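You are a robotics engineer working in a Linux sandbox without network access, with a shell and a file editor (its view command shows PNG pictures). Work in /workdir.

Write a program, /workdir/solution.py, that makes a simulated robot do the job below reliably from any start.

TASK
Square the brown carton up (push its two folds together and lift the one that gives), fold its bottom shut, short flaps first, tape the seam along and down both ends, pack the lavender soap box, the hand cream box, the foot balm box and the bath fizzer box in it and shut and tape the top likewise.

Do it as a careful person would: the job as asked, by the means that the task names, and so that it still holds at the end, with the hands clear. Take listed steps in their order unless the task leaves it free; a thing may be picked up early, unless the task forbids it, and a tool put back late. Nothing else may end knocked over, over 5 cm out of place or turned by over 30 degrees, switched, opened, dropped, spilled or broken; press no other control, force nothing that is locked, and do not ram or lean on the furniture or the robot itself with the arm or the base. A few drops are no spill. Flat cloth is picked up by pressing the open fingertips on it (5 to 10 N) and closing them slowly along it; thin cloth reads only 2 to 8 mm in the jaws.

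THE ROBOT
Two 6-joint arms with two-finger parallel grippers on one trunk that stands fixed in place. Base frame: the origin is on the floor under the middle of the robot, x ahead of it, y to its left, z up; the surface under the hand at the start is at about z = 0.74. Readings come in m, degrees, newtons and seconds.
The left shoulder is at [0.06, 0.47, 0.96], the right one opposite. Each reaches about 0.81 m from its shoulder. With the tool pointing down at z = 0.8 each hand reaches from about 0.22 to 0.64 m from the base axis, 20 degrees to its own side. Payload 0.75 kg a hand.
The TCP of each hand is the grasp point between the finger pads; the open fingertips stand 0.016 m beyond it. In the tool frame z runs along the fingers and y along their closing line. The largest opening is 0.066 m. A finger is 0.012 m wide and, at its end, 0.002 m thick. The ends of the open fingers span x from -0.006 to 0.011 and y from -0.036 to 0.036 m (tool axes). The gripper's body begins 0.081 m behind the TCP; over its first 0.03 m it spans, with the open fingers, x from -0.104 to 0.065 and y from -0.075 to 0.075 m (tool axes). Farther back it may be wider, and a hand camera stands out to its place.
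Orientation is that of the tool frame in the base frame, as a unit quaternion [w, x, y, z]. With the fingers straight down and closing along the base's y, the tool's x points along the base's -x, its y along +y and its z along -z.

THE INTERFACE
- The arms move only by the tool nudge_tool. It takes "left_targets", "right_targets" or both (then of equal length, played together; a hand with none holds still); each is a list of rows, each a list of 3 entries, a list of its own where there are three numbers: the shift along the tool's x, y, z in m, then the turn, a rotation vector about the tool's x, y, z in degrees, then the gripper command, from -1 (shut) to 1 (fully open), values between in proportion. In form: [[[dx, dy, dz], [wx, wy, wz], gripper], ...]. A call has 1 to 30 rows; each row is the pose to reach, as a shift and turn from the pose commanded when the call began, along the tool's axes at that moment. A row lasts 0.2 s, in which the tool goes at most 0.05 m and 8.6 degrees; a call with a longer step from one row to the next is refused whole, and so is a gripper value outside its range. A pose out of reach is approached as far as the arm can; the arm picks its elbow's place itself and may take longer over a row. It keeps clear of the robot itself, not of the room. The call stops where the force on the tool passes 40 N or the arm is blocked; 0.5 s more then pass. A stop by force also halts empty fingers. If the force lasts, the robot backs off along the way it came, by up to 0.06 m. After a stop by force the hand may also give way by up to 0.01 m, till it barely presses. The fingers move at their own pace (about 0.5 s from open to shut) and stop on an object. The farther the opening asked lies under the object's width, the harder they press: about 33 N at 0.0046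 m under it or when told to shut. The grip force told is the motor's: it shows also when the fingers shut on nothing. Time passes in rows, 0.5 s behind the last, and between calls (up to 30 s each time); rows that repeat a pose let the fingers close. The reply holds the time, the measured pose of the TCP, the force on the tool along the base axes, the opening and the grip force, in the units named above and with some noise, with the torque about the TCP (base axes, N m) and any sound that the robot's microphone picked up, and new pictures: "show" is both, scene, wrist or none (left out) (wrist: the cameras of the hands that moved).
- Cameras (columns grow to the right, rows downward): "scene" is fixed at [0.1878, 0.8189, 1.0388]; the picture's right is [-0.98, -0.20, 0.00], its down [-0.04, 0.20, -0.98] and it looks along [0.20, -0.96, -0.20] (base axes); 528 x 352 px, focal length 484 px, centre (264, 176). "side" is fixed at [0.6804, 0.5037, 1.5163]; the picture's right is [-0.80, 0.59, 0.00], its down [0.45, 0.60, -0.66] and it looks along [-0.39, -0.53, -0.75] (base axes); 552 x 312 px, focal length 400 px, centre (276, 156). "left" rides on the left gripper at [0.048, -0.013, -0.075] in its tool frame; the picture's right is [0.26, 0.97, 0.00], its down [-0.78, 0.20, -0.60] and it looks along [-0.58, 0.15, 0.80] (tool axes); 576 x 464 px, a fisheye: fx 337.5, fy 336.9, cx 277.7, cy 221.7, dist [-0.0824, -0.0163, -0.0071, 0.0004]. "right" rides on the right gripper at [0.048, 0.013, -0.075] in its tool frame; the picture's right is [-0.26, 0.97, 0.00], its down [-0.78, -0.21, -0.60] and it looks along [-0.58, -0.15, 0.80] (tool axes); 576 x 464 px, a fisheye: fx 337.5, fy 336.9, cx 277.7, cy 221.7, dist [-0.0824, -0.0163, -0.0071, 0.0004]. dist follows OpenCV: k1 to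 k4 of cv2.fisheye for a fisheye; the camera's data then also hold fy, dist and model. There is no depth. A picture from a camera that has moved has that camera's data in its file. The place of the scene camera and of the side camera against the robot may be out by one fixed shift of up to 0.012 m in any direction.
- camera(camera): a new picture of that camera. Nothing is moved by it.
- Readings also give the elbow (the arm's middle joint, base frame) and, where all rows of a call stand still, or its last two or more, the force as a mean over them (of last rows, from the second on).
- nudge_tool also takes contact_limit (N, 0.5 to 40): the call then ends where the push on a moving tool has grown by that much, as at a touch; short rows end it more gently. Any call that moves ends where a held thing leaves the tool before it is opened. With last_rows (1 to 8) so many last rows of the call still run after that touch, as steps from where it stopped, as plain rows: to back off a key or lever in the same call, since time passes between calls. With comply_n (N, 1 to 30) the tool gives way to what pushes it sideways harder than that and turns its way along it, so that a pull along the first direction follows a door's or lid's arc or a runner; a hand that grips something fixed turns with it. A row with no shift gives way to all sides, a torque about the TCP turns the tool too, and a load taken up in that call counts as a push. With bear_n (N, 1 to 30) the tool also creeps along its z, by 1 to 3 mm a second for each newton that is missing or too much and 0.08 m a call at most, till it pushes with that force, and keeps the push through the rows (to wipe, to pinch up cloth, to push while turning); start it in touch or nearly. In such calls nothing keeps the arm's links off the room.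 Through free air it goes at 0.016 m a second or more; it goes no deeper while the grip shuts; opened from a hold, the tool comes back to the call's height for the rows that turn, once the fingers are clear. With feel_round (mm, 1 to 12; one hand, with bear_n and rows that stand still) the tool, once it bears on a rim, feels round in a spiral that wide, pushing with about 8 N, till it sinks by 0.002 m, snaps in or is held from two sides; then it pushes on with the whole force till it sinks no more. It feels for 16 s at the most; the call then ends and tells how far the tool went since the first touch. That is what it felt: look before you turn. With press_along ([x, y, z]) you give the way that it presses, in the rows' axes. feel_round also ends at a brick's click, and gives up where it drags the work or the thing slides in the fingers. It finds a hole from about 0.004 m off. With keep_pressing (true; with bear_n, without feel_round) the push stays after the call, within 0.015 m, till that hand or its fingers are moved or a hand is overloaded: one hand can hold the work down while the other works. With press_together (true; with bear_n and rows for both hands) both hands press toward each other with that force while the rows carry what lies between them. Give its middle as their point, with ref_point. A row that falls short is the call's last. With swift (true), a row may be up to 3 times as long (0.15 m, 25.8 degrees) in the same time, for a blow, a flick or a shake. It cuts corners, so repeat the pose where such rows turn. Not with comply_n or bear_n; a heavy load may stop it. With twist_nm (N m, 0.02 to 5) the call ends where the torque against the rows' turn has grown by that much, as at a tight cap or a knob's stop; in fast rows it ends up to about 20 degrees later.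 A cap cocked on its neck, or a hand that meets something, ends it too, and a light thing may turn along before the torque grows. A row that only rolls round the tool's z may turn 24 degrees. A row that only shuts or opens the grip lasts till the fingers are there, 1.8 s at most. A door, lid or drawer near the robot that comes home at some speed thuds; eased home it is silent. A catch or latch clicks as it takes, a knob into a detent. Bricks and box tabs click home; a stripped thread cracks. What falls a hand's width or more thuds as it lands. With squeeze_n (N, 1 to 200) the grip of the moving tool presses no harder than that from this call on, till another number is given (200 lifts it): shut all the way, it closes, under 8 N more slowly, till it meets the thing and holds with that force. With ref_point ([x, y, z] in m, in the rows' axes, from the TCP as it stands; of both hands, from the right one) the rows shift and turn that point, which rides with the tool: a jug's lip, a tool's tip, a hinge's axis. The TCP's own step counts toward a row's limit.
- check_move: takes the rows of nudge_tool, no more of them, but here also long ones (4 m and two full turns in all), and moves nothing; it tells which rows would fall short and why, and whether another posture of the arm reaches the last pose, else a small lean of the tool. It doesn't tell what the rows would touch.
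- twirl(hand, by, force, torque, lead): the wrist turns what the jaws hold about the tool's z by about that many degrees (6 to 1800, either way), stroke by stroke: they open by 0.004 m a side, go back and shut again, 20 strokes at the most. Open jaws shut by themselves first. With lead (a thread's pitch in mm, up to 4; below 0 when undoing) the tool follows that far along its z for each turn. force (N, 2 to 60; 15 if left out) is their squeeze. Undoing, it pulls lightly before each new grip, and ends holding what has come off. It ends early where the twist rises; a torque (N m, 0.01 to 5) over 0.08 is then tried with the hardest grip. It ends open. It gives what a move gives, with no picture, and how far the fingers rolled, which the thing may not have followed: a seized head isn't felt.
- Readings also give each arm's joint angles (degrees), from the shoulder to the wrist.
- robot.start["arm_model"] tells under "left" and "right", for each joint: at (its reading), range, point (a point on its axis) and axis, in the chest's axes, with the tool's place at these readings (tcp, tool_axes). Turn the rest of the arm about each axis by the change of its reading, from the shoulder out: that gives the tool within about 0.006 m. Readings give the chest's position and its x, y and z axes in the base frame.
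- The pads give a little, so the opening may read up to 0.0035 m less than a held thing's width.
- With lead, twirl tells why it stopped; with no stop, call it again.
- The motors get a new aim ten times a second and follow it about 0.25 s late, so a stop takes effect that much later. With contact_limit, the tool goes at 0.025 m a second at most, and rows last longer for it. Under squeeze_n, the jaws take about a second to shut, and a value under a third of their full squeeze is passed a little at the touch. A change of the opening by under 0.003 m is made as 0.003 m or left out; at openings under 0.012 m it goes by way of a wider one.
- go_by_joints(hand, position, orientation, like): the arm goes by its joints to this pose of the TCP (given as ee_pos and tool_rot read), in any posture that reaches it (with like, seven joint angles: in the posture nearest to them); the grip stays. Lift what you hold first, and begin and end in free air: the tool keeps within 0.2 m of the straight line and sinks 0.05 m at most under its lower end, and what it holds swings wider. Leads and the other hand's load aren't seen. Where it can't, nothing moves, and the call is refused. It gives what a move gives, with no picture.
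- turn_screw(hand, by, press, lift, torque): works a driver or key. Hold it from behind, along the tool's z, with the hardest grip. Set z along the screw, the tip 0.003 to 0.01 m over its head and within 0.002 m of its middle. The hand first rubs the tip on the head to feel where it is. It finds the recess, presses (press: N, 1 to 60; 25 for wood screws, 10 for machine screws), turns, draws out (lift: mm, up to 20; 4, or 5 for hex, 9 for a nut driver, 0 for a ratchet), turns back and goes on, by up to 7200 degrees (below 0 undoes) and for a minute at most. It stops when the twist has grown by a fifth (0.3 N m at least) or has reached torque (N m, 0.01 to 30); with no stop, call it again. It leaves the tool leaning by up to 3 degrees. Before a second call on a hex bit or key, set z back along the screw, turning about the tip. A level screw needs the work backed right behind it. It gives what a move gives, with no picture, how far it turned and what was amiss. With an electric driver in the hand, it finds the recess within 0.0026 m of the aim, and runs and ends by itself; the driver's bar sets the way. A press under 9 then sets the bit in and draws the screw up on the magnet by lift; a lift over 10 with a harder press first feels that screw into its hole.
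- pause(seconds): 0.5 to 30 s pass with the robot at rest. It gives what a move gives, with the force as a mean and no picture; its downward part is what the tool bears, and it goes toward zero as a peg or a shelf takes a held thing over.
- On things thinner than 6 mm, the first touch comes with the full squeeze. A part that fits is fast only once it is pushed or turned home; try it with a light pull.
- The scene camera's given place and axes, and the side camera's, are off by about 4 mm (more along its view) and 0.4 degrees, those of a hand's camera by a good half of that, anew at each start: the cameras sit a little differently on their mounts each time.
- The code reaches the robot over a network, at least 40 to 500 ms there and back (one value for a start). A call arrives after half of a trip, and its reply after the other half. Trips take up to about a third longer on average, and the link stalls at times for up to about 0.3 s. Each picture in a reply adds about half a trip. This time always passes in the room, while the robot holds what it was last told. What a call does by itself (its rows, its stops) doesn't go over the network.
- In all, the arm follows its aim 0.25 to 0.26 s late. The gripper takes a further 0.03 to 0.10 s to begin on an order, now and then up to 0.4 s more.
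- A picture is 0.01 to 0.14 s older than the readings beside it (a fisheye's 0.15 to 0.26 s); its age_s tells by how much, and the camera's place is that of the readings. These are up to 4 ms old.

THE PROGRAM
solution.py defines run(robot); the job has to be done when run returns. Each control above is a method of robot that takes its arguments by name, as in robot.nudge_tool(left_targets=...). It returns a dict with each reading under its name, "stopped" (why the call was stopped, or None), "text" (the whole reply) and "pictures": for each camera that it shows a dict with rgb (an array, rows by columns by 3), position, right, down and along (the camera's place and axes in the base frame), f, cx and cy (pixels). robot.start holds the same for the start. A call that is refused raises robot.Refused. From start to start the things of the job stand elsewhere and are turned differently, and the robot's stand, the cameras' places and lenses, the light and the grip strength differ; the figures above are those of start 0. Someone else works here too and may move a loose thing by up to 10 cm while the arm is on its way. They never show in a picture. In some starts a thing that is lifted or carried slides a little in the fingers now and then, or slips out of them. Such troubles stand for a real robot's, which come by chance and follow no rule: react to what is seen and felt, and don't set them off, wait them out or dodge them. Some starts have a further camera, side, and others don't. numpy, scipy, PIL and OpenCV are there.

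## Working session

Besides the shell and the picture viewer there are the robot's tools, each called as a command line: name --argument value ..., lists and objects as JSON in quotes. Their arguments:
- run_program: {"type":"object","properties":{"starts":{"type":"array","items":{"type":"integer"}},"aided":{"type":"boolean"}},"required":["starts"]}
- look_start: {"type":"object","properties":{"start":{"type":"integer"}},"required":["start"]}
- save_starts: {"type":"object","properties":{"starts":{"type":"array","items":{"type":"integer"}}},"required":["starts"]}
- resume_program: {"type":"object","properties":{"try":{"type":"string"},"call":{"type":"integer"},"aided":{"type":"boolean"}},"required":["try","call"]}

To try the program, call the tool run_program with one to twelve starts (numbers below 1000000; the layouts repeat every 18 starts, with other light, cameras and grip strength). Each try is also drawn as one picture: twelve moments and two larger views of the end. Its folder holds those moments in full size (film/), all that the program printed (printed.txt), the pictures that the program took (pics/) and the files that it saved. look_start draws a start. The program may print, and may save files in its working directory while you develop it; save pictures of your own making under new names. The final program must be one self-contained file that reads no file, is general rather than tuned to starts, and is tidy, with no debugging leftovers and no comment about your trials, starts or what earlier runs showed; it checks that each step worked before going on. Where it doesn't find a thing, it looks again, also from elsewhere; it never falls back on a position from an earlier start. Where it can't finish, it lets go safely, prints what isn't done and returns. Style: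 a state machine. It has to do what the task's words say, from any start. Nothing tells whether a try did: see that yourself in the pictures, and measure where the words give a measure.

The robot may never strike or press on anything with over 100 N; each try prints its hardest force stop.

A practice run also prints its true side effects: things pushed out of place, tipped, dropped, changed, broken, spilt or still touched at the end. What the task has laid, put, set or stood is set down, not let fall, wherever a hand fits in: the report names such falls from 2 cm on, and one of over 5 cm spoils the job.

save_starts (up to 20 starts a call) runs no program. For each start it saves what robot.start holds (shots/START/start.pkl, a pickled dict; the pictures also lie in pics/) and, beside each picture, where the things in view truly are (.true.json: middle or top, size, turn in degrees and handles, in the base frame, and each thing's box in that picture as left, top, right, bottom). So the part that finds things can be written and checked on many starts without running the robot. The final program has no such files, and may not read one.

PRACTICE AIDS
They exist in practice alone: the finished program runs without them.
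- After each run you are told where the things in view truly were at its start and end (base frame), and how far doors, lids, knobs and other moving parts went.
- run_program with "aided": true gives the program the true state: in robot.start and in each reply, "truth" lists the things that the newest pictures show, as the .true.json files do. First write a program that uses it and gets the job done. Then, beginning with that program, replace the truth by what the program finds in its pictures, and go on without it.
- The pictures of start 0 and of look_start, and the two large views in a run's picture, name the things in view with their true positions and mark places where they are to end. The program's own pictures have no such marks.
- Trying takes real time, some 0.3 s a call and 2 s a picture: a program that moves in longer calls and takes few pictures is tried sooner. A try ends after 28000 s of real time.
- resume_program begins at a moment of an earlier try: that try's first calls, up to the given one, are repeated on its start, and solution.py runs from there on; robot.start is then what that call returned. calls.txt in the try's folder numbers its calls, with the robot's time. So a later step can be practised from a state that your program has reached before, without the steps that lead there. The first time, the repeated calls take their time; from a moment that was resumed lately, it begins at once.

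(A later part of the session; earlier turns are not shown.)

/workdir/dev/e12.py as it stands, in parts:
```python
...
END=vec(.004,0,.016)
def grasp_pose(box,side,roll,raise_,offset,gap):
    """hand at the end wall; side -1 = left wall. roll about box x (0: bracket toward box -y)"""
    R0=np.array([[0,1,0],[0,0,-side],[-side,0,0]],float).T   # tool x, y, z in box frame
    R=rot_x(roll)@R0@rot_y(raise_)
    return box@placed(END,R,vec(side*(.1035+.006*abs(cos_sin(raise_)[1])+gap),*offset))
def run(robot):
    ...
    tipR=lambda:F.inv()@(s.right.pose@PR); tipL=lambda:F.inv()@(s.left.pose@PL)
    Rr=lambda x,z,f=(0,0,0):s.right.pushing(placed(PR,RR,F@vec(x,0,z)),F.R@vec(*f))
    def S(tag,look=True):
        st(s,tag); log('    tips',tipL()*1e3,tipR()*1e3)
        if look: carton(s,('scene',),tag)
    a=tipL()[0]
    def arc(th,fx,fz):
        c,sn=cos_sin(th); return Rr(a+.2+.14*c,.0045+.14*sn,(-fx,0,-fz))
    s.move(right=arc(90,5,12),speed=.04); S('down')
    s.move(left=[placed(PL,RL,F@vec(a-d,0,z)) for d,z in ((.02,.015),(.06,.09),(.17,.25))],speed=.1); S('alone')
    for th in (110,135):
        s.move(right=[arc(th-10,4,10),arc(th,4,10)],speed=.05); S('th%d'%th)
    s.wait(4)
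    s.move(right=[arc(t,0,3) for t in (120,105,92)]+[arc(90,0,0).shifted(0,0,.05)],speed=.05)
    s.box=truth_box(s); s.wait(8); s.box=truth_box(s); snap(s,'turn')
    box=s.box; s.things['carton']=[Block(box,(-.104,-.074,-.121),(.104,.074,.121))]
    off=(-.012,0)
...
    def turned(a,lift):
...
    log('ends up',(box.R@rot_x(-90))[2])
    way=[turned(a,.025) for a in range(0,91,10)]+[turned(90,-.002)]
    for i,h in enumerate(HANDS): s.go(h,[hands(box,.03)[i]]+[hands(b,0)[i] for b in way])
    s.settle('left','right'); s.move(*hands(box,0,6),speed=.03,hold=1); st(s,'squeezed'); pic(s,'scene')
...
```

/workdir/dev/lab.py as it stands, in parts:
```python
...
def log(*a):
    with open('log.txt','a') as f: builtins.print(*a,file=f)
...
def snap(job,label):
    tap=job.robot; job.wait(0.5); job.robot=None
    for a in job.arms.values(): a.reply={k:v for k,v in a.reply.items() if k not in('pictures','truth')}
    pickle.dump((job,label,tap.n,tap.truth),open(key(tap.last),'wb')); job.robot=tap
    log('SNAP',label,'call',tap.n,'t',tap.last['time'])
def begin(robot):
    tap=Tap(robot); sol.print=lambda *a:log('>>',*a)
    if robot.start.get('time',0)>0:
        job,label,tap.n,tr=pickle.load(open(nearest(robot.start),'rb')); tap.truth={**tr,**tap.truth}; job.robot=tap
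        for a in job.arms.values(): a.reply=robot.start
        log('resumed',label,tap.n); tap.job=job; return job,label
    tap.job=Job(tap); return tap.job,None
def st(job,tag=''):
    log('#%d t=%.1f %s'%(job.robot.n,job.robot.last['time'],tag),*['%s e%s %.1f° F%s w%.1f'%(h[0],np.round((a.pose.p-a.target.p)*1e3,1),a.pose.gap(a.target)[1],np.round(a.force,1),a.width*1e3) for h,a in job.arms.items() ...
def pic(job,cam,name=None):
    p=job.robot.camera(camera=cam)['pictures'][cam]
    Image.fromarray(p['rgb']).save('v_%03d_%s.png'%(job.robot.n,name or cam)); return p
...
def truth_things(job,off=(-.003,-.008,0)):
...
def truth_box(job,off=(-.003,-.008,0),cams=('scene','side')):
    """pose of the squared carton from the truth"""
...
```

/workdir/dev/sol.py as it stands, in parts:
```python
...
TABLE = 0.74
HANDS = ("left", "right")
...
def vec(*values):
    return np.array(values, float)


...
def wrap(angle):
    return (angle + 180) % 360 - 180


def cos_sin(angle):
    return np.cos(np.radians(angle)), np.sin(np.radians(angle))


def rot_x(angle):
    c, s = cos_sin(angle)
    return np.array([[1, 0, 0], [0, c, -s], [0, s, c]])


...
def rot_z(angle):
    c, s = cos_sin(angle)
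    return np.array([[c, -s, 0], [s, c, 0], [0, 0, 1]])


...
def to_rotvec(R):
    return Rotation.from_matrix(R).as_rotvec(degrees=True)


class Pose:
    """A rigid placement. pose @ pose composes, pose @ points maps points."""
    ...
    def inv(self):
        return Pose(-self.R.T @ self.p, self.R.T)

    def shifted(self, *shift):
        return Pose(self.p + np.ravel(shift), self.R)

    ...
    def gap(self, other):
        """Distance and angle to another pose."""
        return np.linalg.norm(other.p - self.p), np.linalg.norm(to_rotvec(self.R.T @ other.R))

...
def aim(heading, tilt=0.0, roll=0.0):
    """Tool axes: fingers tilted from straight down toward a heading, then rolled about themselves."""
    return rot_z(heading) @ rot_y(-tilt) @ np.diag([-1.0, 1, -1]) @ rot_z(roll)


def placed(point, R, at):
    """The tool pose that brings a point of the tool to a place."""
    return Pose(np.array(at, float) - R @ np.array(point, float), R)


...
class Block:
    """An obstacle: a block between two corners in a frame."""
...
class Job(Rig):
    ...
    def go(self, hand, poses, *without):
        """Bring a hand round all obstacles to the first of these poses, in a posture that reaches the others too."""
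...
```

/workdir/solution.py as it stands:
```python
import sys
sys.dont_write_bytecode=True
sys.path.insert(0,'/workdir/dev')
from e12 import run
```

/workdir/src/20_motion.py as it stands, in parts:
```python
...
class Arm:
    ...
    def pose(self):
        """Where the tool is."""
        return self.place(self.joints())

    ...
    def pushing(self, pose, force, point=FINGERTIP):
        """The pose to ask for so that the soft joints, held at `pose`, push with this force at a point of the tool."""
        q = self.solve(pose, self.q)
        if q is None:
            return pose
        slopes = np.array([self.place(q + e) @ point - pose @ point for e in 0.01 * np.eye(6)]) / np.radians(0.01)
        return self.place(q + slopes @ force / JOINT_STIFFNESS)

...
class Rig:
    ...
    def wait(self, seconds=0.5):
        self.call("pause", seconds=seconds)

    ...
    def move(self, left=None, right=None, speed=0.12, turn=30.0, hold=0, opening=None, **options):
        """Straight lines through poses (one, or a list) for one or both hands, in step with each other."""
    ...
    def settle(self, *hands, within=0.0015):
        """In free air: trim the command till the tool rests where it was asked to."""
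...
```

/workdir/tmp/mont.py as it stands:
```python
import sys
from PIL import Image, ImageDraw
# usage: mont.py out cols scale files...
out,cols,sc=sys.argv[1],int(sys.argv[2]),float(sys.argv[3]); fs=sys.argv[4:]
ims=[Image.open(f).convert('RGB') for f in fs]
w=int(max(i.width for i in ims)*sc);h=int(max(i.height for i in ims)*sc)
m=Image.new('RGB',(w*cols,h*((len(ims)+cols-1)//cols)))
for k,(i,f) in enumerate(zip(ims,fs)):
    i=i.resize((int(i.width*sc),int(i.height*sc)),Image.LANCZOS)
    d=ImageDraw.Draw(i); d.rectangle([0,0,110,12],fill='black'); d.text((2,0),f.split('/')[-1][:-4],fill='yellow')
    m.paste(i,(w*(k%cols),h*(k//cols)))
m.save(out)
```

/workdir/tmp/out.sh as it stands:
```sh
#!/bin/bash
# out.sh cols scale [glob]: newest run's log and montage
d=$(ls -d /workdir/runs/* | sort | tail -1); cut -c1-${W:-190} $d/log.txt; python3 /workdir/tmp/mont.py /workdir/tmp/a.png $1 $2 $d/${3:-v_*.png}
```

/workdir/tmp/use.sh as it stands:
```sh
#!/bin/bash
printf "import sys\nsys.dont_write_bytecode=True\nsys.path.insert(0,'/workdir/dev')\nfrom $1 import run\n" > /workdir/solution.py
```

View /workdir/tmp/a.png

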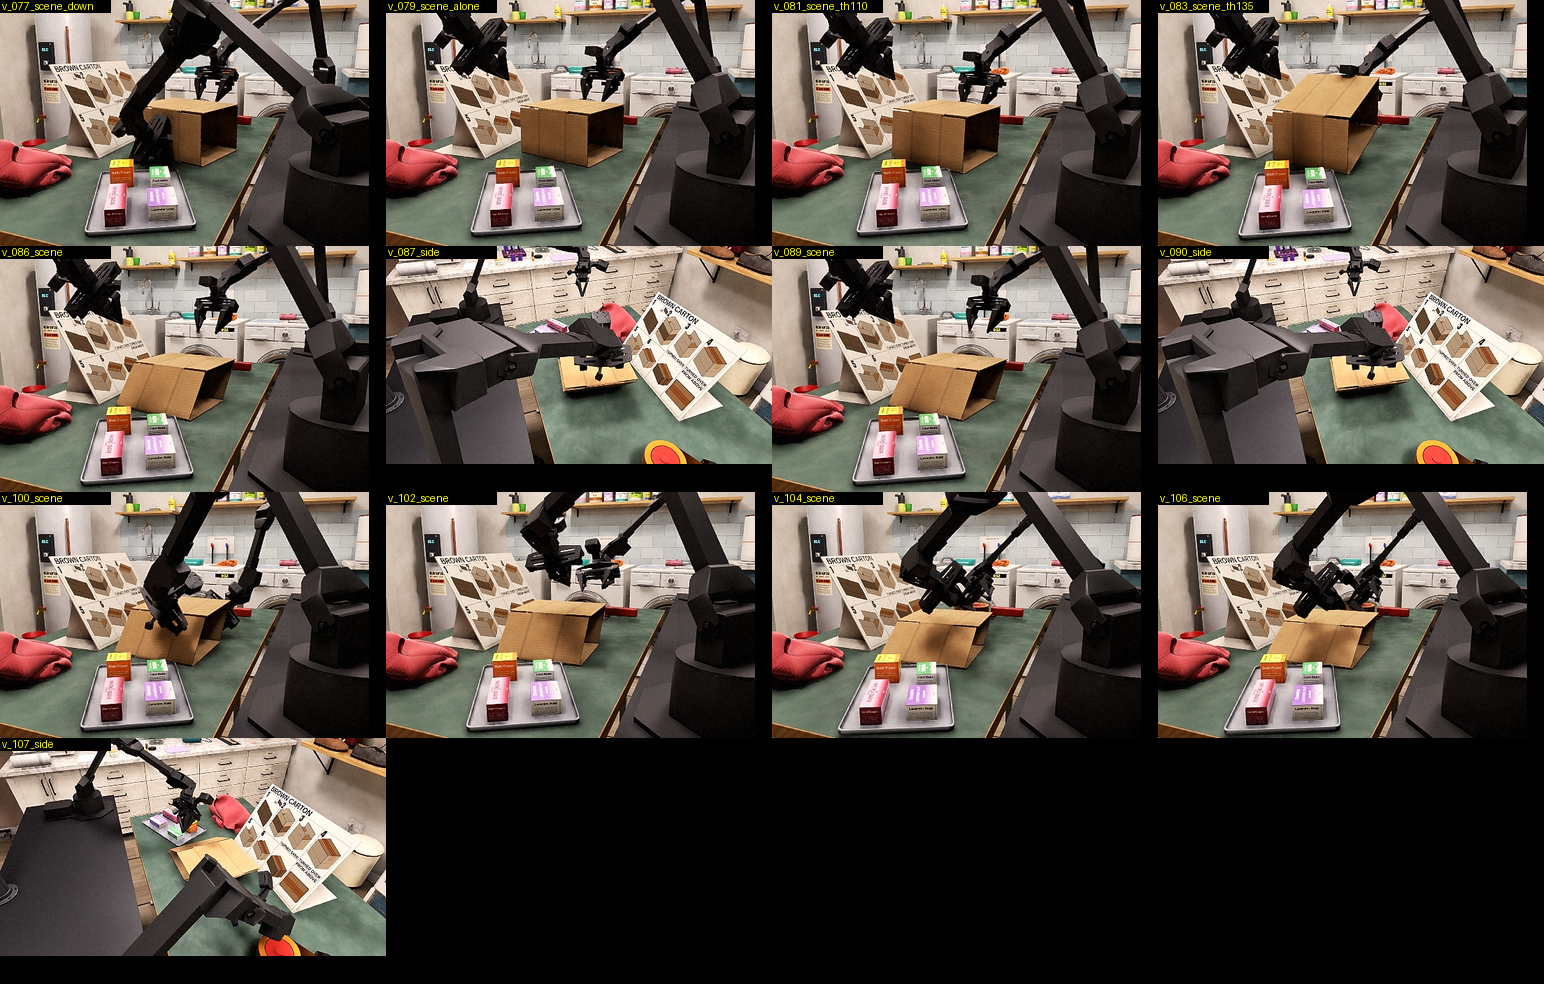

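```bash
cd /workdir && python3 - <<'E'
s=open('dev/e12.py').read()
a=s.index("    s.move(right=arc(90,5,12)"); b=s.index("    s.box=truth_box(s); s.wait(8)")
new='''    s.move(right=[arc(t,2,1) for t in (75,60,45,33)]+[arc(33,0,0).shifted(F.R@vec(.03,0,.05))],left=placed(PL,RL,F@vec(a,0,-.003)),speed=.06); S('sprung')
    RV=aim(y+180,22,90); PV=vec(.004,np.sign(RV[2,1])*.034,.016); PR=PV; RR=RV
    def cage(th,fx,fz,back=0,up=0):
        c,sn=cos_sin(th); ahead=np.interp(th,(68,90,135),(.071,.058,.034))
        return s.right.pushing(placed(PV,RV,F@vec(a+.2+.14*c-ahead+back,0,.007+.14*sn+up)),F.R@vec(-fx,0,-fz))
    s.move(right=cage(40,0,0,.025,.05)); s.move(right=cage(40,0,0,.02,.005),speed=.06); S('caged')
    s.move(left=s.left.pushing(placed(PL,RL,F@vec(a,0,.0025)),F.R@vec(4,0,-4)),right=[cage(t,7,4) for t in (45,58,70,80)]+[cage(86,5,14)],speed=.06); S('86')
    s.move(left=[placed(PL,RL,F@vec(a-d,0,z)) for d,z in ((.02,.015),(.06,.09),(.17,.25))],speed=.1); S('alone')
    s.move(right=[cage(t,4,14) for t in (95,105)],speed=.05); S('105')
    s.move(right=[cage(t,1,12) for t in (115,125,135)],speed=.05); S('135')
    s.wait(4)
    s.move(right=[cage(t,0,2) for t in (125,112,100,88)]+[cage(88,0,0,.01,.06)],speed=.05)
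'''
s=s[:a]+new+s[b:]
s=s.replace("snap(s,'turn')\n","snap(s,'turn')\n    if abs(s.robot.truth['brown carton left wall']['now']-90)>12: return\n")
open('dev/e12.py','w').write(s)
E
python3 dev/fake.py e12 175.7 && tmp/use.sh e12
```

```text
dry run ok, 72 s
```

resume_program --try "022_start1" --call 75 --aided true

```text
start 1: the program ran to its end; ended at 223 s after 21 calls; force stops 0; side effects: none; picture: runs/024_start1/film.png
truly, at the start (base frame, m): brown carton middle [0.446, -0.038, 0.742], turned -105.0 degrees; lavender soap box middle [0.355, 0.338, 0.759], turned -62.0 degrees; brown carton inside top [0.403, -0.027, 0.813], turned -105.0 degrees; hand cream box middle [0.432, 0.373, 0.761], turned -62.0 degrees; foot balm box middle [0.416, 0.214, 0.758], turned -62.0 degrees; bath fizzer box middle [0.494, 0.247, 0.769], turned -62.0 degrees; brown carton left bottom flap middle [0.374, 0.012, 0.748], turned to 0.0 degrees (shut 90.0, open 0.0); brown carton front bottom flap middle [0.362, -0.016, 0.742], turned to 0.0 degrees (shut 90.0, open 0.0); brown carton left wall middle [0.454, -0.009, 0.748], turned to 2.0 degrees (shut 90.0, open 0.0); brown carton back bottom flap middle [0.327, -0.152, 0.751], turned to 0.0 degrees (shut 90.0, open 0.0); brown carton back wall middle [0.41, -0.174, 0.751], turned to 178.0 degrees (shut 90.0, open 0.0); brown carton right bottom flap middle [0.323, -0.182, 0.744], turned to -0.0 degrees (shut 90.0, open 0.0); brown carton left top flap middle [0.533, -0.03, 0.748], turned to 0.0 degrees (shut 90.0, open 0.0); brown carton front top flap middle [0.529, -0.06, 0.742], turned to 0.0 degrees (shut 90.0, open 0.0); brown carton right wall middle [0.402, -0.203, 0.744], turned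 to 2.0 degrees (shut 90.0, open 0.0); brown carton back top flap middle [0.494, -0.196, 0.751], turned to 0.0 degrees (shut 90.0, open 0.0)
truly, at the end (base frame, m): brown carton middle [0.449, -0.062, 0.742], turned -104.0 degrees; lavender soap box middle [0.355, 0.338, 0.759], turned -62.0 degrees; hand cream box middle [0.432, 0.373, 0.761], turned -62.0 degrees; foot balm box middle [0.416, 0.214, 0.758], turned -62.0 degrees; bath fizzer box middle [0.494, 0.247, 0.769], turned -62.0 degrees; brown carton back wall middle [0.441, -0.094, 0.882], turned to 103.7 degrees (shut 90.0, open 0.0); brown carton back top flap middle [0.525, -0.116, 0.882], turned to 0.0 degrees (shut 90.0, open 0.0); brown carton back bottom flap middle [0.358, -0.073, 0.882], turned to 0.0 degrees (shut 90.0, open 0.0); brown carton right wall middle [0.42, -0.177, 0.811], turned to 76.3 degrees (shut 90.0, open 0.0); brown carton right top flap middle [0.5, -0.197, 0.811], turned to -0.0 degrees (shut 90.0, open 0.0); brown carton right bottom flap middle [0.34, -0.156, 0.811], turned to -0.0 degrees (shut 90.0, open 0.0); brown carton left wall middle [0.471, 0.02, 0.812], turned to 76.3 degrees (shut 90.0, open 0.0); brown carton left top flap middle [0.551, 0.0, 0.812], turned to 0.0 degrees (shut 90.0, open 0.0); brown carton left bottom flap middle [0.391, 0.041, 0.812], turned to 0.0 degrees (shut 90.0, open 0.0); brown carton front top flap middle [0.533, -0.084, 0.742], turned to 1.2 degrees (shut 90.0, open 0.0); brown carton front bottom flap middle [0.366, -0.041, 0.742], turned to 0.5 degrees (shut 90.0, open 0.0)
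truly, parts that move: brown carton left bottom flap turns from 90 (shut) to 0 (open) degrees: 0 at the start, 0 to 0 on the way, 0 at the end; brown carton front bottom flap turns from 90 (shut) to 0 (open) degrees: 0 at the start, 0 to 0.5 on the way, 0.5 at the end; brown carton left wall turns from 90 (shut) to 0 (open) degrees: 2 at the start, 2 to 117.4 on the way, 76.3 at the end; brown carton back bottom flap turns from 90 (shut) to 0 (open) degrees: 0 at the start, 0 to 0 on the way, 0 at the end; brown carton back wall turns from 90 (shut) to 0 (open) degrees: 178 at the start, 62.6 to 178 on the way, 103.7 at the end; brown carton right bottom flap turns from 90 (shut) to 0 (open) degrees: -0 at the start, -0 to -0 on the way, -0 at the end; brown carton left top flap turns from 90 (shut) to 0 (open) degrees: 0 at the start, 0 to 0 on the way, 0 at the end; brown carton front top flap turns from 90 (shut) to 0 (open) degrees: 0 at the start, 0 to 1.2 on the way, 1.2 at the end
```

```bash
cd /workdir && W=160 tmp/out.sh 4 0.7
```

```text
resumed popped 75
#76 t=180.5 sprung l e[-0.4  0.1  5.4] 0.4° F[-9.   9.2 11.6] w0.0 r e[ 2.7 -3.2 -1.6] 0.8° F[ 4.4  1.5 -3.3] w66.0
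    tips [-87.066  -0.538   2.458] [262.727   3.694 129.135]
   carton#77 sprung  [0.448, -0.052, 0.742] -105.0 0 bbf=0 btf=0 bw=139 fbf=0 lbf=0 ltf=0 lw=41 rbf=0 rtf=0 rw=41
#79 t=186.7 caged l e[-0.2 -0.1  5.4] 0.5° F[-8.5  7.9 12.1] w0.0 r e[ 7.3 -3.1  6.7] 1.7° F[ 0.2 -0.8  2.2] w66.0
    tips [-86.905  -0.276   2.501] [170.097   8.465 108.742]
   carton#80 caged  [0.448, -0.052, 0.742] -105.0 0 bbf=0 btf=0 bw=139 fbf=0 lbf=0 ltf=0 lw=41 rbf=0 rtf=0 rw=41
#81 t=190.9 86 l e[13.9  9.1  5.5] 1.9° F[ 6.5 -0.7  4.5] w0.0 r e[19.8 -9.6 21.3] 4.1° F[-5.8 -9.  13.3] w66.2
    tips [-86.888  -0.159   2.294] [ 67.403   9.621 148.413]
   carton#82 86  [0.449, -0.053, 0.743] -104.0 1 bbf=0 btf=0 bw=97 fbf=0 lbf=0 ltf=0 lw=82 rbf=0 rtf=0 rw=82
#83 t=195.6 alone l e[-3.  -3.4 -6.4] 1.2° F[ 1.6  0.1 -2.5] w0.0 r e[17.6 -6.8 20. ] 3.7° F[-3.8 -5.7 13. ] w66.0
    tips [-253.1     -2.225  243.672] [ 65.357   6.369 146.963]
   carton#84 alone  [0.45, -0.048, 0.742] -104.0 0 bbf=0 btf=0 bw=98 fbf=0 ftf=1 ltf=0 lw=81 rbf=0 rtf=0 rw=81
#85 t=197.8 105 l e[-2.9 -3.2 -5.4] 1.0° F[ 1.3 -1.  -2.3] w0.0 r e[20.5 -7.8 27.8] 4.6° F[-4.5 -7.1 16.4] w66.0
    tips [-253.328   -2.192  244.743] [ 32.225  11.019 147.482]
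   carton#86 105  [0.463, -0.02, 0.742] -104.0 0 bbf=0 btf=0 bw=96 fbf=0 ftf=1 ltf=0 lw=83 rbf=0 rtf=0 rw=83
#87 t=200.7 135 l e[-3.2 -3.1 -2.9] 1.1° F[-0.3  0.5 -3.5] w0.0 r e[20.  13.9 49.8] 7.1° F[ 0.3  3.7 21.7] w66.0
    tips [-253.312   -2.486  247.244] [-30.078   9.792 133.956]
   carton#88 135  [0.463, -0.02, 0.742] -104.0 0 bbf=0 btf=0 bw=63 fbf=0 lbf=0 ltf=0 lw=116 rbf=0 rtf=0 rw=116
   box#92 [ 0.442 -0.086  0.812] yaw -104.5 up [-0.08  -0.997  0.   ] rms 5.5 bbf=0 btf=0 bw=103 fbf=0 ftf=1 lbf=0 ltf=0 lw=76 rbf=0 rtf=0 rw=76
   box#95 [ 0.442 -0.086  0.812] yaw -104.5 up [-0.08  -0.997  0.   ] rms 5.5 bbf=0 btf=0 bw=103 fbf=0 ftf=1 lbf=0 ltf=0 lw=76 rbf=0 rtf=0 rw=76
SNAP turn call 96 t 222.8
```

View /workdir/tmp/a.png

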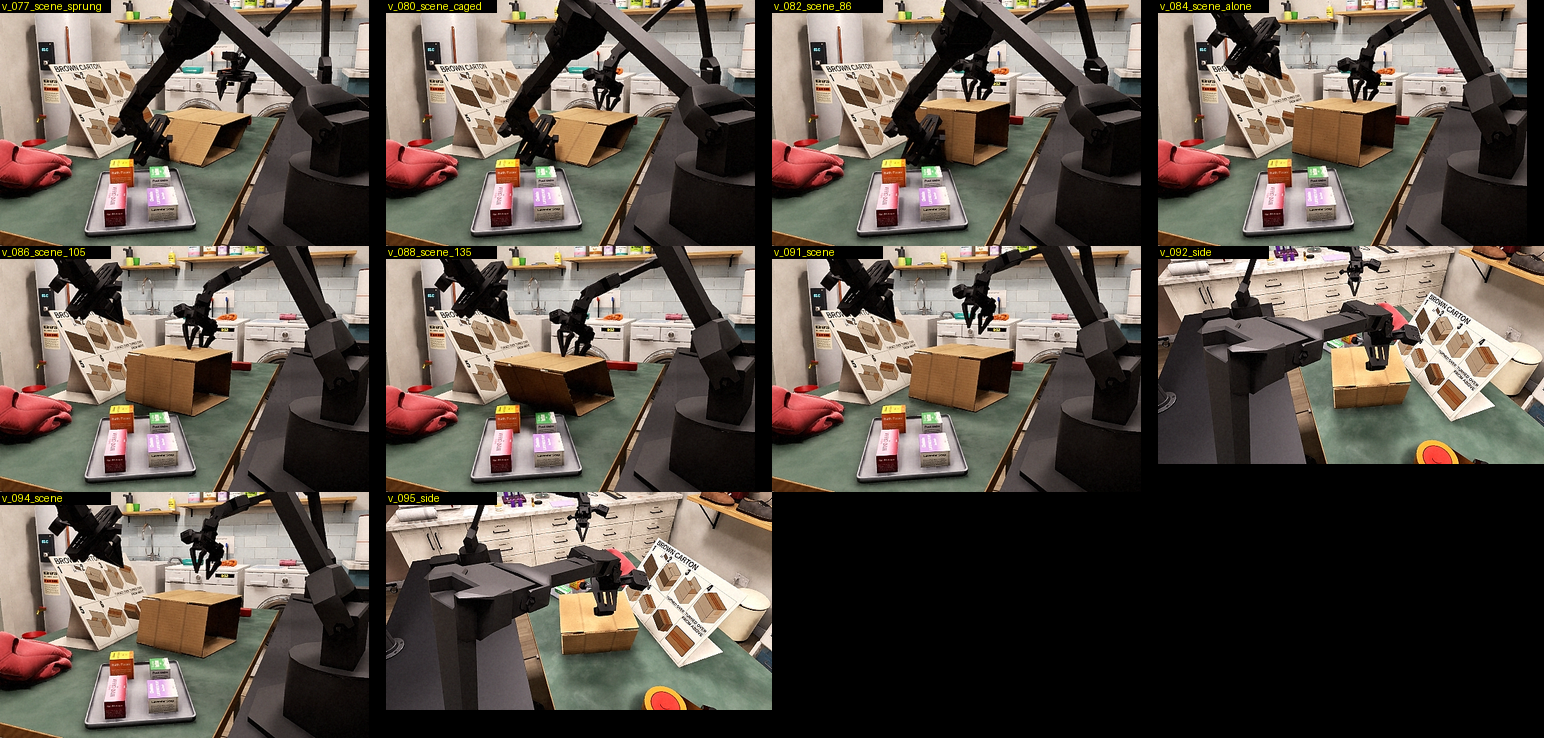

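```bash
cd /workdir && python3 - <<'E'
s=open('dev/e12.py').read()
a=s.index("    s.move(left=s.left.pushing(placed(PL,RL,F@vec(a,0,.0025))"); b=s.index("    s.box=truth_box(s); s.wait(8)")
new='''    s.move(left=s.left.pushing(placed(PL,RL,F@vec(a,0,.0025)),F.R@vec(5,0,-4)),right=[cage(t,7,3) for t in (45,58,70,82)]+[cage(94,8,5),cage(94,7,18)],speed=.06); S('94')
    s.move(left=[placed(PL,RL,F@vec(a-d,0,z)) for d,z in ((.02,.015),(.06,.09),(.17,.25))],speed=.15); S('alone')
    mid=tipR()[0]; side=tipR()[1]
    def round_(th,fx,fz):
        c,sn=cos_sin(th); return s.right.pushing(placed(PV,RV,F@vec(mid+.14*c,side,.007+.14*sn)),F.R@vec(-fx,0,-fz))
    s.move(right=[round_(100,5,18),round_(112,3,16)],speed=.05); S('112')
    for k in range(3):
        th=180-np.degrees(np.arcsin(min(1,(tipR()[2]-.007)/.14))); log('felt',th)
        if th>132: break
        if th>104: mid=tipR()[0]-.14*cos_sin(th)[0]
        s.move(right=[round_(t,1,12) for t in np.linspace(max(th,112),136,4)[1:]],speed=.05); S('135')
    s.wait(4); mid=tipR()[0]-.14*cos_sin(th)[0]
    s.move(right=[round_(t,0,2) for t in (125,112,100,88)]+[round_(86,0,0).shifted(0,0,.06)],speed=.05)
'''
s=s[:a]+new+s[b:]
s=s.replace("s.box=truth_box(s); s.wait(8); s.box=truth_box(s);","s.box=truth_box(s);")
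open('dev/e12.py','w').write(s)
E
python3 dev/fake.py e12 175.7 && tmp/use.sh e12
```

```text
dry run ok, 56 s
```

resume_program --try "022_start1" --call 75 --aided true

```text
start 1: the program ran to its end; ended at 257 s after 37 calls; force stops 1, the hardest at 44 N; side effects: care carton back is still touched; picture: runs/025_start1/film.png
truly, at the start (base frame, m): brown carton middle [0.446, -0.038, 0.742], turned -105.0 degrees; lavender soap box middle [0.355, 0.338, 0.759], turned -62.0 degrees; brown carton inside top [0.403, -0.027, 0.813], turned -105.0 degrees; hand cream box middle [0.432, 0.373, 0.761], turned -62.0 degrees; foot balm box middle [0.416, 0.214, 0.758], turned -62.0 degrees; bath fizzer box middle [0.494, 0.247, 0.769], turned -62.0 degrees; brown carton left bottom flap middle [0.374, 0.012, 0.748], turned to 0.0 degrees (shut 90.0, open 0.0); brown carton front bottom flap middle [0.362, -0.016, 0.742], turned to 0.0 degrees (shut 90.0, open 0.0); brown carton left wall middle [0.454, -0.009, 0.748], turned to 2.0 degrees (shut 90.0, open 0.0); brown carton back bottom flap middle [0.327, -0.152, 0.751], turned to 0.0 degrees (shut 90.0, open 0.0); brown carton back wall middle [0.41, -0.174, 0.751], turned to 178.0 degrees (shut 90.0, open 0.0); brown carton right bottom flap middle [0.323, -0.182, 0.744], turned to -0.0 degrees (shut 90.0, open 0.0); brown carton left top flap middle [0.533, -0.03, 0.748], turned to 0.0 degrees (shut 90.0, open 0.0); brown carton front top flap middle [0.529, -0.06, 0.742], turned to 0.0 degrees (shut 90.0, open 0.0); brown carton right wall middle [0.402, -0.203, 0.744], turned to 2.0 degrees (shut 90.0, open 0.0); brown carton back top flap middle [0.494, -0.196, 0.751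], turned to 0.0 degrees (shut 90.0, open 0.0)
truly, at the end (base frame, m): brown carton middle [0.462, -0.012, 0.761], turned -107.0 degrees; lavender soap box middle [0.355, 0.338, 0.759], turned -62.0 degrees; brown carton inside top [0.418, -0.012, 0.833], turned -107.0 degrees; hand cream box middle [0.432, 0.373, 0.761], turned -62.0 degrees; foot balm box middle [0.416, 0.214, 0.758], turned -62.0 degrees; bath fizzer box middle [0.494, 0.247, 0.769], turned -62.0 degrees; brown carton left bottom flap middle [0.398, 0.053, 0.828], turned to -0.8 degrees (shut 90.0, open 0.0); brown carton left wall middle [0.476, 0.029, 0.824], turned to 47.6 degrees (shut 90.0, open 0.0); brown carton right wall middle [0.419, -0.161, 0.787], turned to 47.6 degrees (shut 90.0, open 0.0); brown carton back wall middle [0.433, -0.12, 0.85], turned to 132.4 degrees (shut 90.0, open 0.0); brown carton right top flap middle [0.498, -0.185, 0.784], turned to -0.0 degrees (shut 90.0, open 0.0); brown carton back top flap middle [0.516, -0.144, 0.847], turned to 0.0 degrees (shut 90.0, open 0.0); brown carton front bottom flap middle [0.379, 0.012, 0.764], turned to 1.3 degrees (shut 90.0, open 0.0); brown carton right bottom flap middle [0.34, -0.138, 0.789], turned to -0.0 degrees (shut 90.0, open 0.0); brown carton back bottom flap middle [0.351, -0.095, 0.852], turned to 1.5 degrees (shut 90.0, open 0.0); brown carton left top flap middle [0.555, 0.006, 0.822], turned to -0.0 degrees (shut 90.0, open 0.0)
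truly, parts that move: brown carton left bottom flap turns from 90 (shut) to 0 (open) degrees: 0 at the start, -0.8 to 0 on the way, -0.8 at the end; brown carton front bottom flap turns from 90 (shut) to 0 (open) degrees: 0 at the start, 0 to 1.3 on the way, 1.3 at the end; brown carton left wall turns from 90 (shut) to 0 (open) degrees: 2 at the start, 2 to 135 on the way, 47.6 at the end; brown carton back bottom flap turns from 90 (shut) to 0 (open) degrees: 0 at the start, 0 to 4.4 on the way, 1.5 at the end; brown carton back wall turns from 90 (shut) to 0 (open) degrees: 178 at the start, 45 to 178 on the way, 132.4 at the end; brown carton right bottom flap turns from 90 (shut) to 0 (open) degrees: -0 at the start, -0 to -0 on the way, -0 at the end; brown carton left top flap turns from 90 (shut) to 0 (open) degrees: 0 at the start, 0 to 0 on the way, -0 at the end; brown carton front top flap turns from 90 (shut) to 0 (open) degrees: 0 at the start, 0 to 0.3 on the way, 0.3 at the end
```

```bash
cd /workdir && W=160 tmp/out.sh 4 0.7 | tail -n +8
```

```text
#81 t=191.3 94 l e[16.9 12.6  4.7] 3.0° F[6.3 1.4 3. ] w0.0 r e[20.1 -7.8 28.1] 4.5° F[-3.9 -7.2 19.1] w66.0
    tips [-87.038   0.006   2.375] [ 50.247   4.599 148.764]
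   carton#82 94  [0.448, -0.053, 0.743] -105.0 0 bbf=0 btf=0 bw=87 fbf=0 lbf=0 ltf=0 lw=92 rbf=0 rtf=0 rw=92
#83 t=195.0 alone l e[-1.  -3.1 -9.6] 1.0° F[ 1.2  0.1 -2.3] w0.0 r e[20.1 -6.5 27.4] 4.7° F[-1.5 -3.7 17.7] w66.0
    tips [-253.87    -0.398  240.477] [ 48.937   4.292 148.223]
   carton#84 alone  [0.448, -0.053, 0.742] -105.0 0 bbf=0 btf=0 bw=87 fbf=0 ftf=0 lbf=0 ltf=0 lw=92 rbf=0 rtf=0 rw=92
#85 t=197.5 112 l e[-0.9 -2.8 -7.5] 0.9° F[ 1.  -0.7 -2.1] w0.0 r e[12.5  5.  22.3] 4.0° F[-0.9  1.   9.2] w66.0
    tips [-254.218   -0.304  242.543] [ -4.14    4.059 129.48 ]
   carton#86 112  [0.448, -0.053, 0.742] -105.0 0 bbf=0 btf=0 bw=59 fbf=0 lbf=0 ltf=0 lw=120 rbf=0 rtf=0 rw=120
felt 118.97218058029935
#87 t=200.0 135 l e[-1.2 -2.7 -6.2] 1.0° F[-0.1  0.3 -2.1] w0.0 r e[19.4 -3.9 29.6] 4.1° F[-9.2 -8.9 19.1] w66.0
    tips [-254.27    -0.702  243.852] [-29.394  18.244 108.733]
   carton#88 135  [0.461, -0.052, 0.742] -105.0 0 bbf=0 btf=0 bw=45 fbf=0 ftf=0 lbf=0 ltf=0 lw=135 rbf=0 rtf=0 rw=135
felt 133.39237690123093
   box#92 [ 0.451 -0.065  0.814] yaw -106.6 up [ 0.003 -1.    -0.001] rms 0.9 bbf=0 btf=0 bw=89 fbf=0 ftf=0 lbf=0 ltf=0 lw=90 rbf=0 rtf=0 rw=90
SNAP turn call 93 t 212.9
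ends up [ 0.003  0.001 -1.   ]
#103 t=242.2 squeezed l e[18.4 17.1  2. ] 3.2° F[-0.1  8.1  2.6] w0.0 r e[  7.  -11.4  -2.9] 2.0° F[-5.3 -7.9  2.3] w66.0
#105 t=247.1 half l e[-1.3  0.2  2.9] 0.9° F[-4.7  3.8  0.1] w0.0 r e[ 2.9 -0.6  1.7] 1.1° F[-4.7 -1.1  0.6] w66.0
   box#106 [ 0.435 -0.058  0.812] yaw -107.5 up [-0.067 -0.998 -0.003] rms 5.1 bbf=0 btf=0 bw=103 fbf=1 lbf=0 ltf=0 lw=76 rbf=0 rtf=0 rw=76
   ! 107 stopped in row 15 (right hand): the force on the tool passed its limit at 44 N (the readings are from after the stop); the commanded pose is now the me
#107 t=251.6 down l e[ 1.8 -0.4  2.1] 1.4° F[-0.5 -1.2  2.9] w0.0 r e[ 5.  -0.7 -1. ] 1.6° F[ 0.2 -1.7  4.7] w64.2
   box#108 [ 0.437 -0.057  0.811] yaw -107.5 up [-0.079 -0.997 -0.001] rms 6.1 bbf=3 btf=0 bw=105 fbf=1 lbf=0 ltf=0 lw=74 rbf=0 rtf=0 rw=74
   box#111 [ 0.443 -0.076  0.804] yaw -108.8 up [-0.372 -0.926 -0.063] rms 16.1 bbf=1 btf=0 bw=132 fbf=1 lbf=0 ltf=0 lw=47 rbf=0 rtf=0 rw=47
SNAP flaps call 112 t 257.3
```

View /workdir/tmp/a.png

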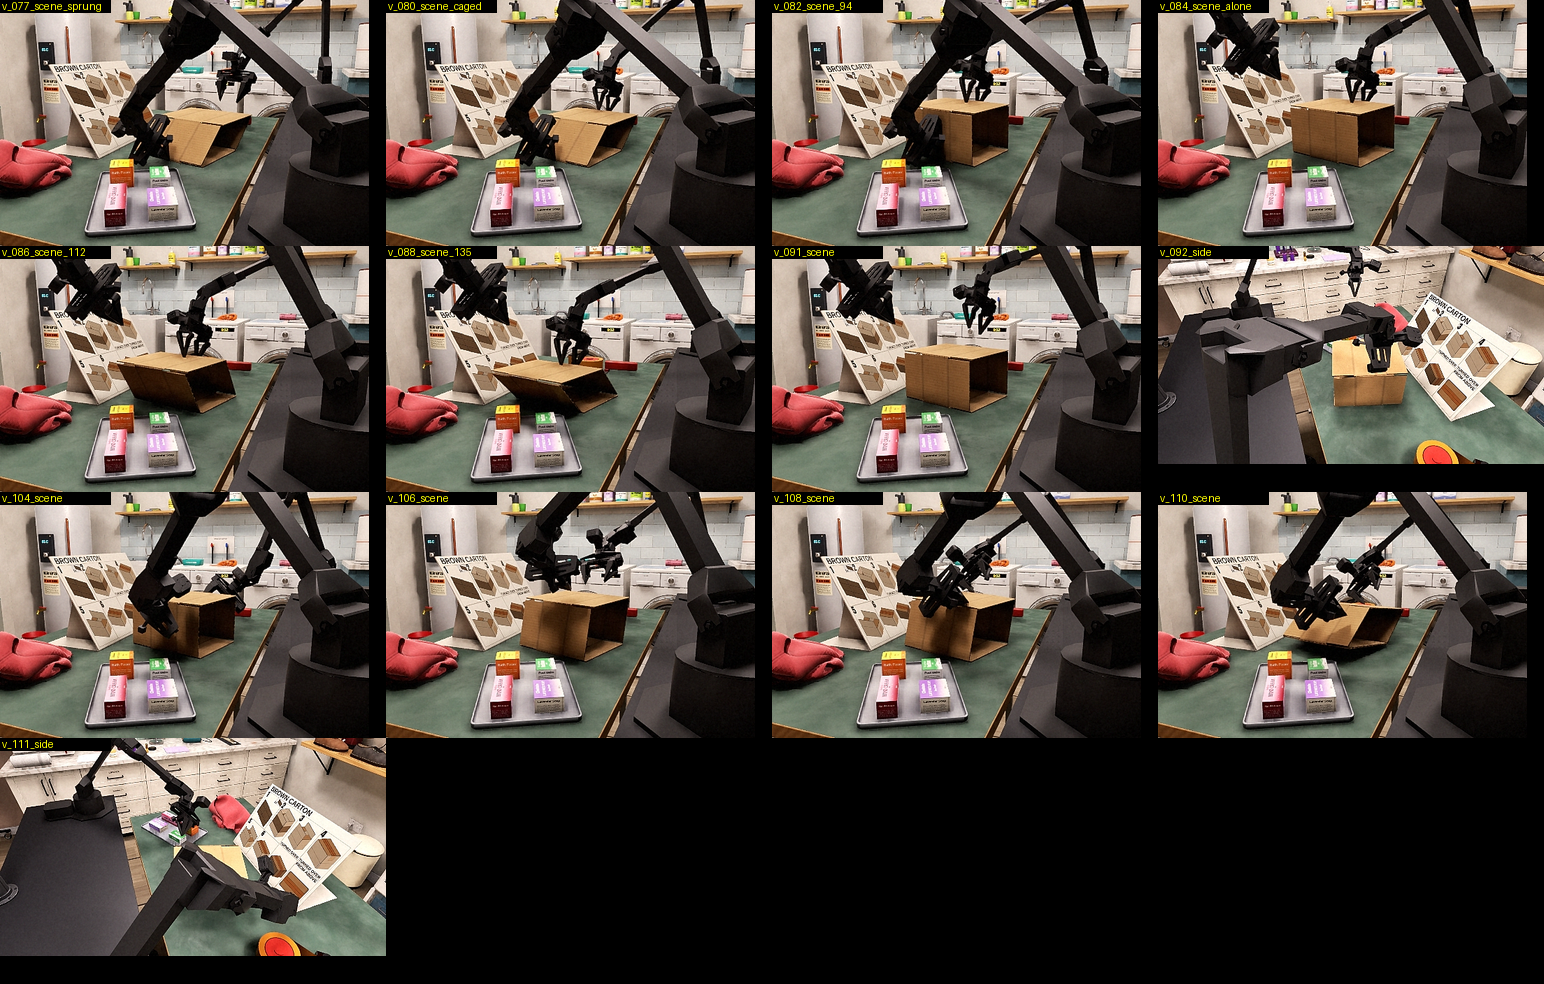

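```bash
cd /workdir && ls runs/025_start1/film runs/025_start1/pics; sed -n '92,112p' runs/025_start1/calls.txt; python3 tmp/mont.py tmp/a.png 2 1.4 runs/025_start1/v_104_scene.png runs/025_start1/v_106_scene.png
```

```text
runs/025_start1/film:
00_174s.png
01_181s.png
02_192s.png
03_195s.png
04_198s.png
05_200s.png
06_227s.png
07_239s.png
08_242s.png
09_247s.png
10_255s.png
11_257s.png

runs/025_start1/pics:
103_scene.json
103_scene.png
106_scene.json
106_scene.png
108_scene.json
108_scene.png
110_scene.json
110_scene.png
112_scene.json
112_scene.png
114_scene.json
114_scene.png
117_scene.json
117_scene.png
118_side.json
118_side.png
132_scene.json
132_scene.png
134_scene.json
134_scene.png
136_scene.json
136_scene.png
138_scene.json
138_scene.png
139_side.json
139_side.png
92 211.5 s camera
93 212.9 s pause
94 218.6 s nudge_tool
95 220.5 s nudge_tool
96 226.7 s nudge_tool
97 232.3 s nudge_tool
98 234.3 s nudge_tool
99 235.6 s nudge_tool
100 236.8 s nudge_tool
101 238.0 s nudge_tool
102 239.2 s nudge_tool
103 242.2 s nudge_tool
104 242.5 s camera
105 247.1 s nudge_tool
106 247.4 s camera
107 251.6 s nudge_tool
108 251.8 s camera
109 255.0 s nudge_tool
110 255.3 s camera
111 255.8 s camera
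112 257.3 s pause
```

View /workdir/runs/025_start1/film.png

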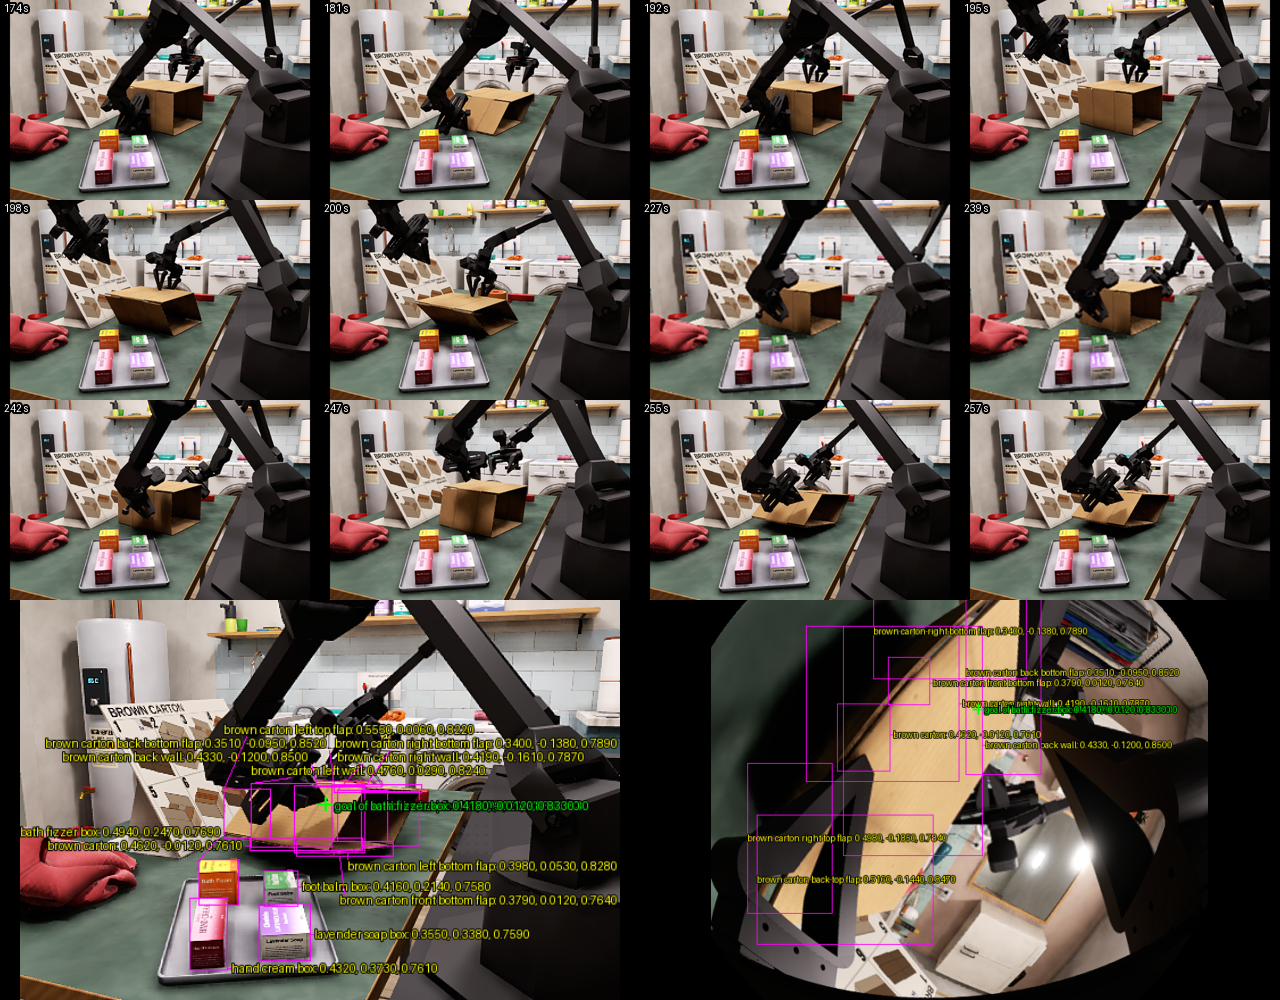

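```bash
cd /workdir
cat > dev/e13.py <<'E'
from lab import *
from e12 import grasp_pose,END
def run(robot):
    s,label=begin(robot); truth_things(s)
    box=s.box; s.things['carton']=[Block(box,(-.104,-.074,-.121),(.104,.074,.121))]
    off=(0,0); Fq=7
    def hands(b,gap,f=0): return [s.arms[h].pushing(grasp_pose(b,sd,40,35,off,gap),-sd*f*b.R[:,0]) for h,sd in zip(HANDS,(-1,1))]
    def turned(a,lift):
        R=rot_z(wrap(-88-box.yaw)*a/90)@box.R@rot_x(-a); c=np.array([(0,y,z) for y in (-.0735,.0735) for z in (-.121,.121)])@R.T
        return Pose((*(box.p[:2]+(vec(.39,-.08)-box.p[:2])*a/90),TABLE-c[:,2].min()+lift),R)
    def S(tag,b):
        st(s,tag); log('    tips',*[b.inv()@(s.arms[h].pose@np.array([(-.002,y,.016) for y in (-.034,.034)])).round(4)[i]*1e3 for h in HANDS for i in (0,1)])
        t=truth_box(s,cams=('scene',)); log('    off',(b.inv()@t).p*1e3,to_rotvec((b.inv()@t).R)); return t.gap(b)[0]>.04
    way=[turned(a,.025) for a in range(0,91,10)]+[turned(90,-.002)]
    for i,h in enumerate(HANDS): s.go(h,[hands(box,.02)[i]]+[hands(b,0)[i] for b in way])
    s.settle('left','right'); snap(s,'beside'); s.move(*hands(box,0,Fq),speed=.03,hold=1); S('squeezed',box); pic(s,'left'); pic(s,'right')
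    for k in (0,1,2,3,5,7,9,10):
        s.move(*hands(way[k],0,Fq),speed=.05,turn=20)
        if S('w%d'%k,way[k]): return
    s.move(*hands(way[-1],.04),speed=.04); s.box=truth_box(s); snap(s,'flaps')
E
python3 dev/fake.py e13 212.9 && tmp/use.sh e13
```

```text
dry run ok, 22 s
```

resume_program --try "025_start1" --call 93 --aided true

```text
start 1: the program ran to its end; ended at 242 s after 15 calls; force stops 0; side effects: care carton right is still touched; care carton left is still touched; picture: runs/026_start1/film.png
truly, at the start (base frame, m): brown carton middle [0.446, -0.038, 0.742], turned -105.0 degrees; lavender soap box middle [0.355, 0.338, 0.759], turned -62.0 degrees; brown carton inside top [0.403, -0.027, 0.813], turned -105.0 degrees; hand cream box middle [0.432, 0.373, 0.761], turned -62.0 degrees; foot balm box middle [0.416, 0.214, 0.758], turned -62.0 degrees; bath fizzer box middle [0.494, 0.247, 0.769], turned -62.0 degrees; brown carton left bottom flap middle [0.374, 0.012, 0.748], turned to 0.0 degrees (shut 90.0, open 0.0); brown carton front bottom flap middle [0.362, -0.016, 0.742], turned to 0.0 degrees (shut 90.0, open 0.0); brown carton left wall middle [0.454, -0.009, 0.748], turned to 2.0 degrees (shut 90.0, open 0.0); brown carton back bottom flap middle [0.327, -0.152, 0.751], turned to 0.0 degrees (shut 90.0, open 0.0); brown carton back wall middle [0.41, -0.174, 0.751], turned to 178.0 degrees (shut 90.0, open 0.0); brown carton right bottom flap middle [0.323, -0.182, 0.744], turned to -0.0 degrees (shut 90.0, open 0.0); brown carton left top flap middle [0.533, -0.03, 0.748], turned to 0.0 degrees (shut 90.0, open 0.0); brown carton front top flap middle [0.529, -0.06, 0.742], turned to 0.0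 degrees (shut 90.0, open 0.0); brown carton right wall middle [0.402, -0.203, 0.744], turned to 2.0 degrees (shut 90.0, open 0.0); brown carton back top flap middle [0.494, -0.196, 0.751], turned to 0.0 degrees (shut 90.0, open 0.0)
truly, at the end (base frame, m): brown carton middle [0.458, -0.056, 0.742], turned -103.0 degrees; lavender soap box middle [0.355, 0.338, 0.759], turned -62.0 degrees; hand cream box middle [0.432, 0.373, 0.761], turned -62.0 degrees; foot balm box middle [0.416, 0.214, 0.758], turned -62.0 degrees; bath fizzer box middle [0.494, 0.247, 0.769], turned -62.0 degrees; brown carton left wall middle [0.48, 0.041, 0.814], turned to 88.3 degrees (shut 90.0, open 0.0); brown carton right wall middle [0.434, -0.157, 0.814], turned to 88.3 degrees (shut 90.0, open 0.0); brown carton right bottom flap middle [0.354, -0.138, 0.813], turned to -0.0 degrees (shut 90.0, open 0.0); brown carton left bottom flap middle [0.4, 0.06, 0.814], turned to -0.0 degrees (shut 90.0, open 0.0); brown carton left top flap middle [0.561, 0.023, 0.814], turned to -0.0 degrees (shut 90.0, open 0.0); brown carton right top flap middle [0.514, -0.176, 0.813], turned to -0.0 degrees (shut 90.0, open 0.0); brown carton back wall middle [0.457, -0.06, 0.885], turned to 91.7 degrees (shut 90.0, open 0.0); brown carton back bottom flap middle [0.373, -0.04, 0.885], turned to 0.0 degrees (shut 90.0, open 0.0); brown carton back top flap middle [0.541, -0.079, 0.885], turned to 0.0 degrees (shut 90.0, open 0.0); brown carton front bottom flap middle [0.374, -0.036, 0.742], turned to 0.5 degrees (shut 90.0, open 0.0); brown carton front top flap middle [0.542, -0.076, 0.742], turned to 0.3 degrees (shut 90.0, open 0.0)
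truly, parts that move: brown carton left bottom flap turns from 90 (shut) to 0 (open) degrees: 0 at the start, 0 to 0 on the way, -0 at the end; brown carton front bottom flap turns from 90 (shut) to 0 (open) degrees: 0 at the start, 0 to 0.5 on the way, 0.5 at the end; brown carton left wall turns from 90 (shut) to 0 (open) degrees: 2 at the start, 2 to 135 on the way, 88.3 at the end; brown carton back bottom flap turns from 90 (shut) to 0 (open) degrees: 0 at the start, 0 to 0 on the way, 0 at the end; brown carton back wall turns from 90 (shut) to 0 (open) degrees: 178 at the start, 45 to 178 on the way, 91.7 at the end; brown carton right bottom flap turns from 90 (shut) to 0 (open) degrees: -0 at the start, -0 to -0 on the way, -0 at the end; brown carton left top flap turns from 90 (shut) to 0 (open) degrees: 0 at the start, 0 to 0 on the way, -0 at the end; brown carton front top flap turns from 90 (shut) to 0 (open) degrees: 0 at the start, 0 to 0.3 on the way, 0.3 at the end
```

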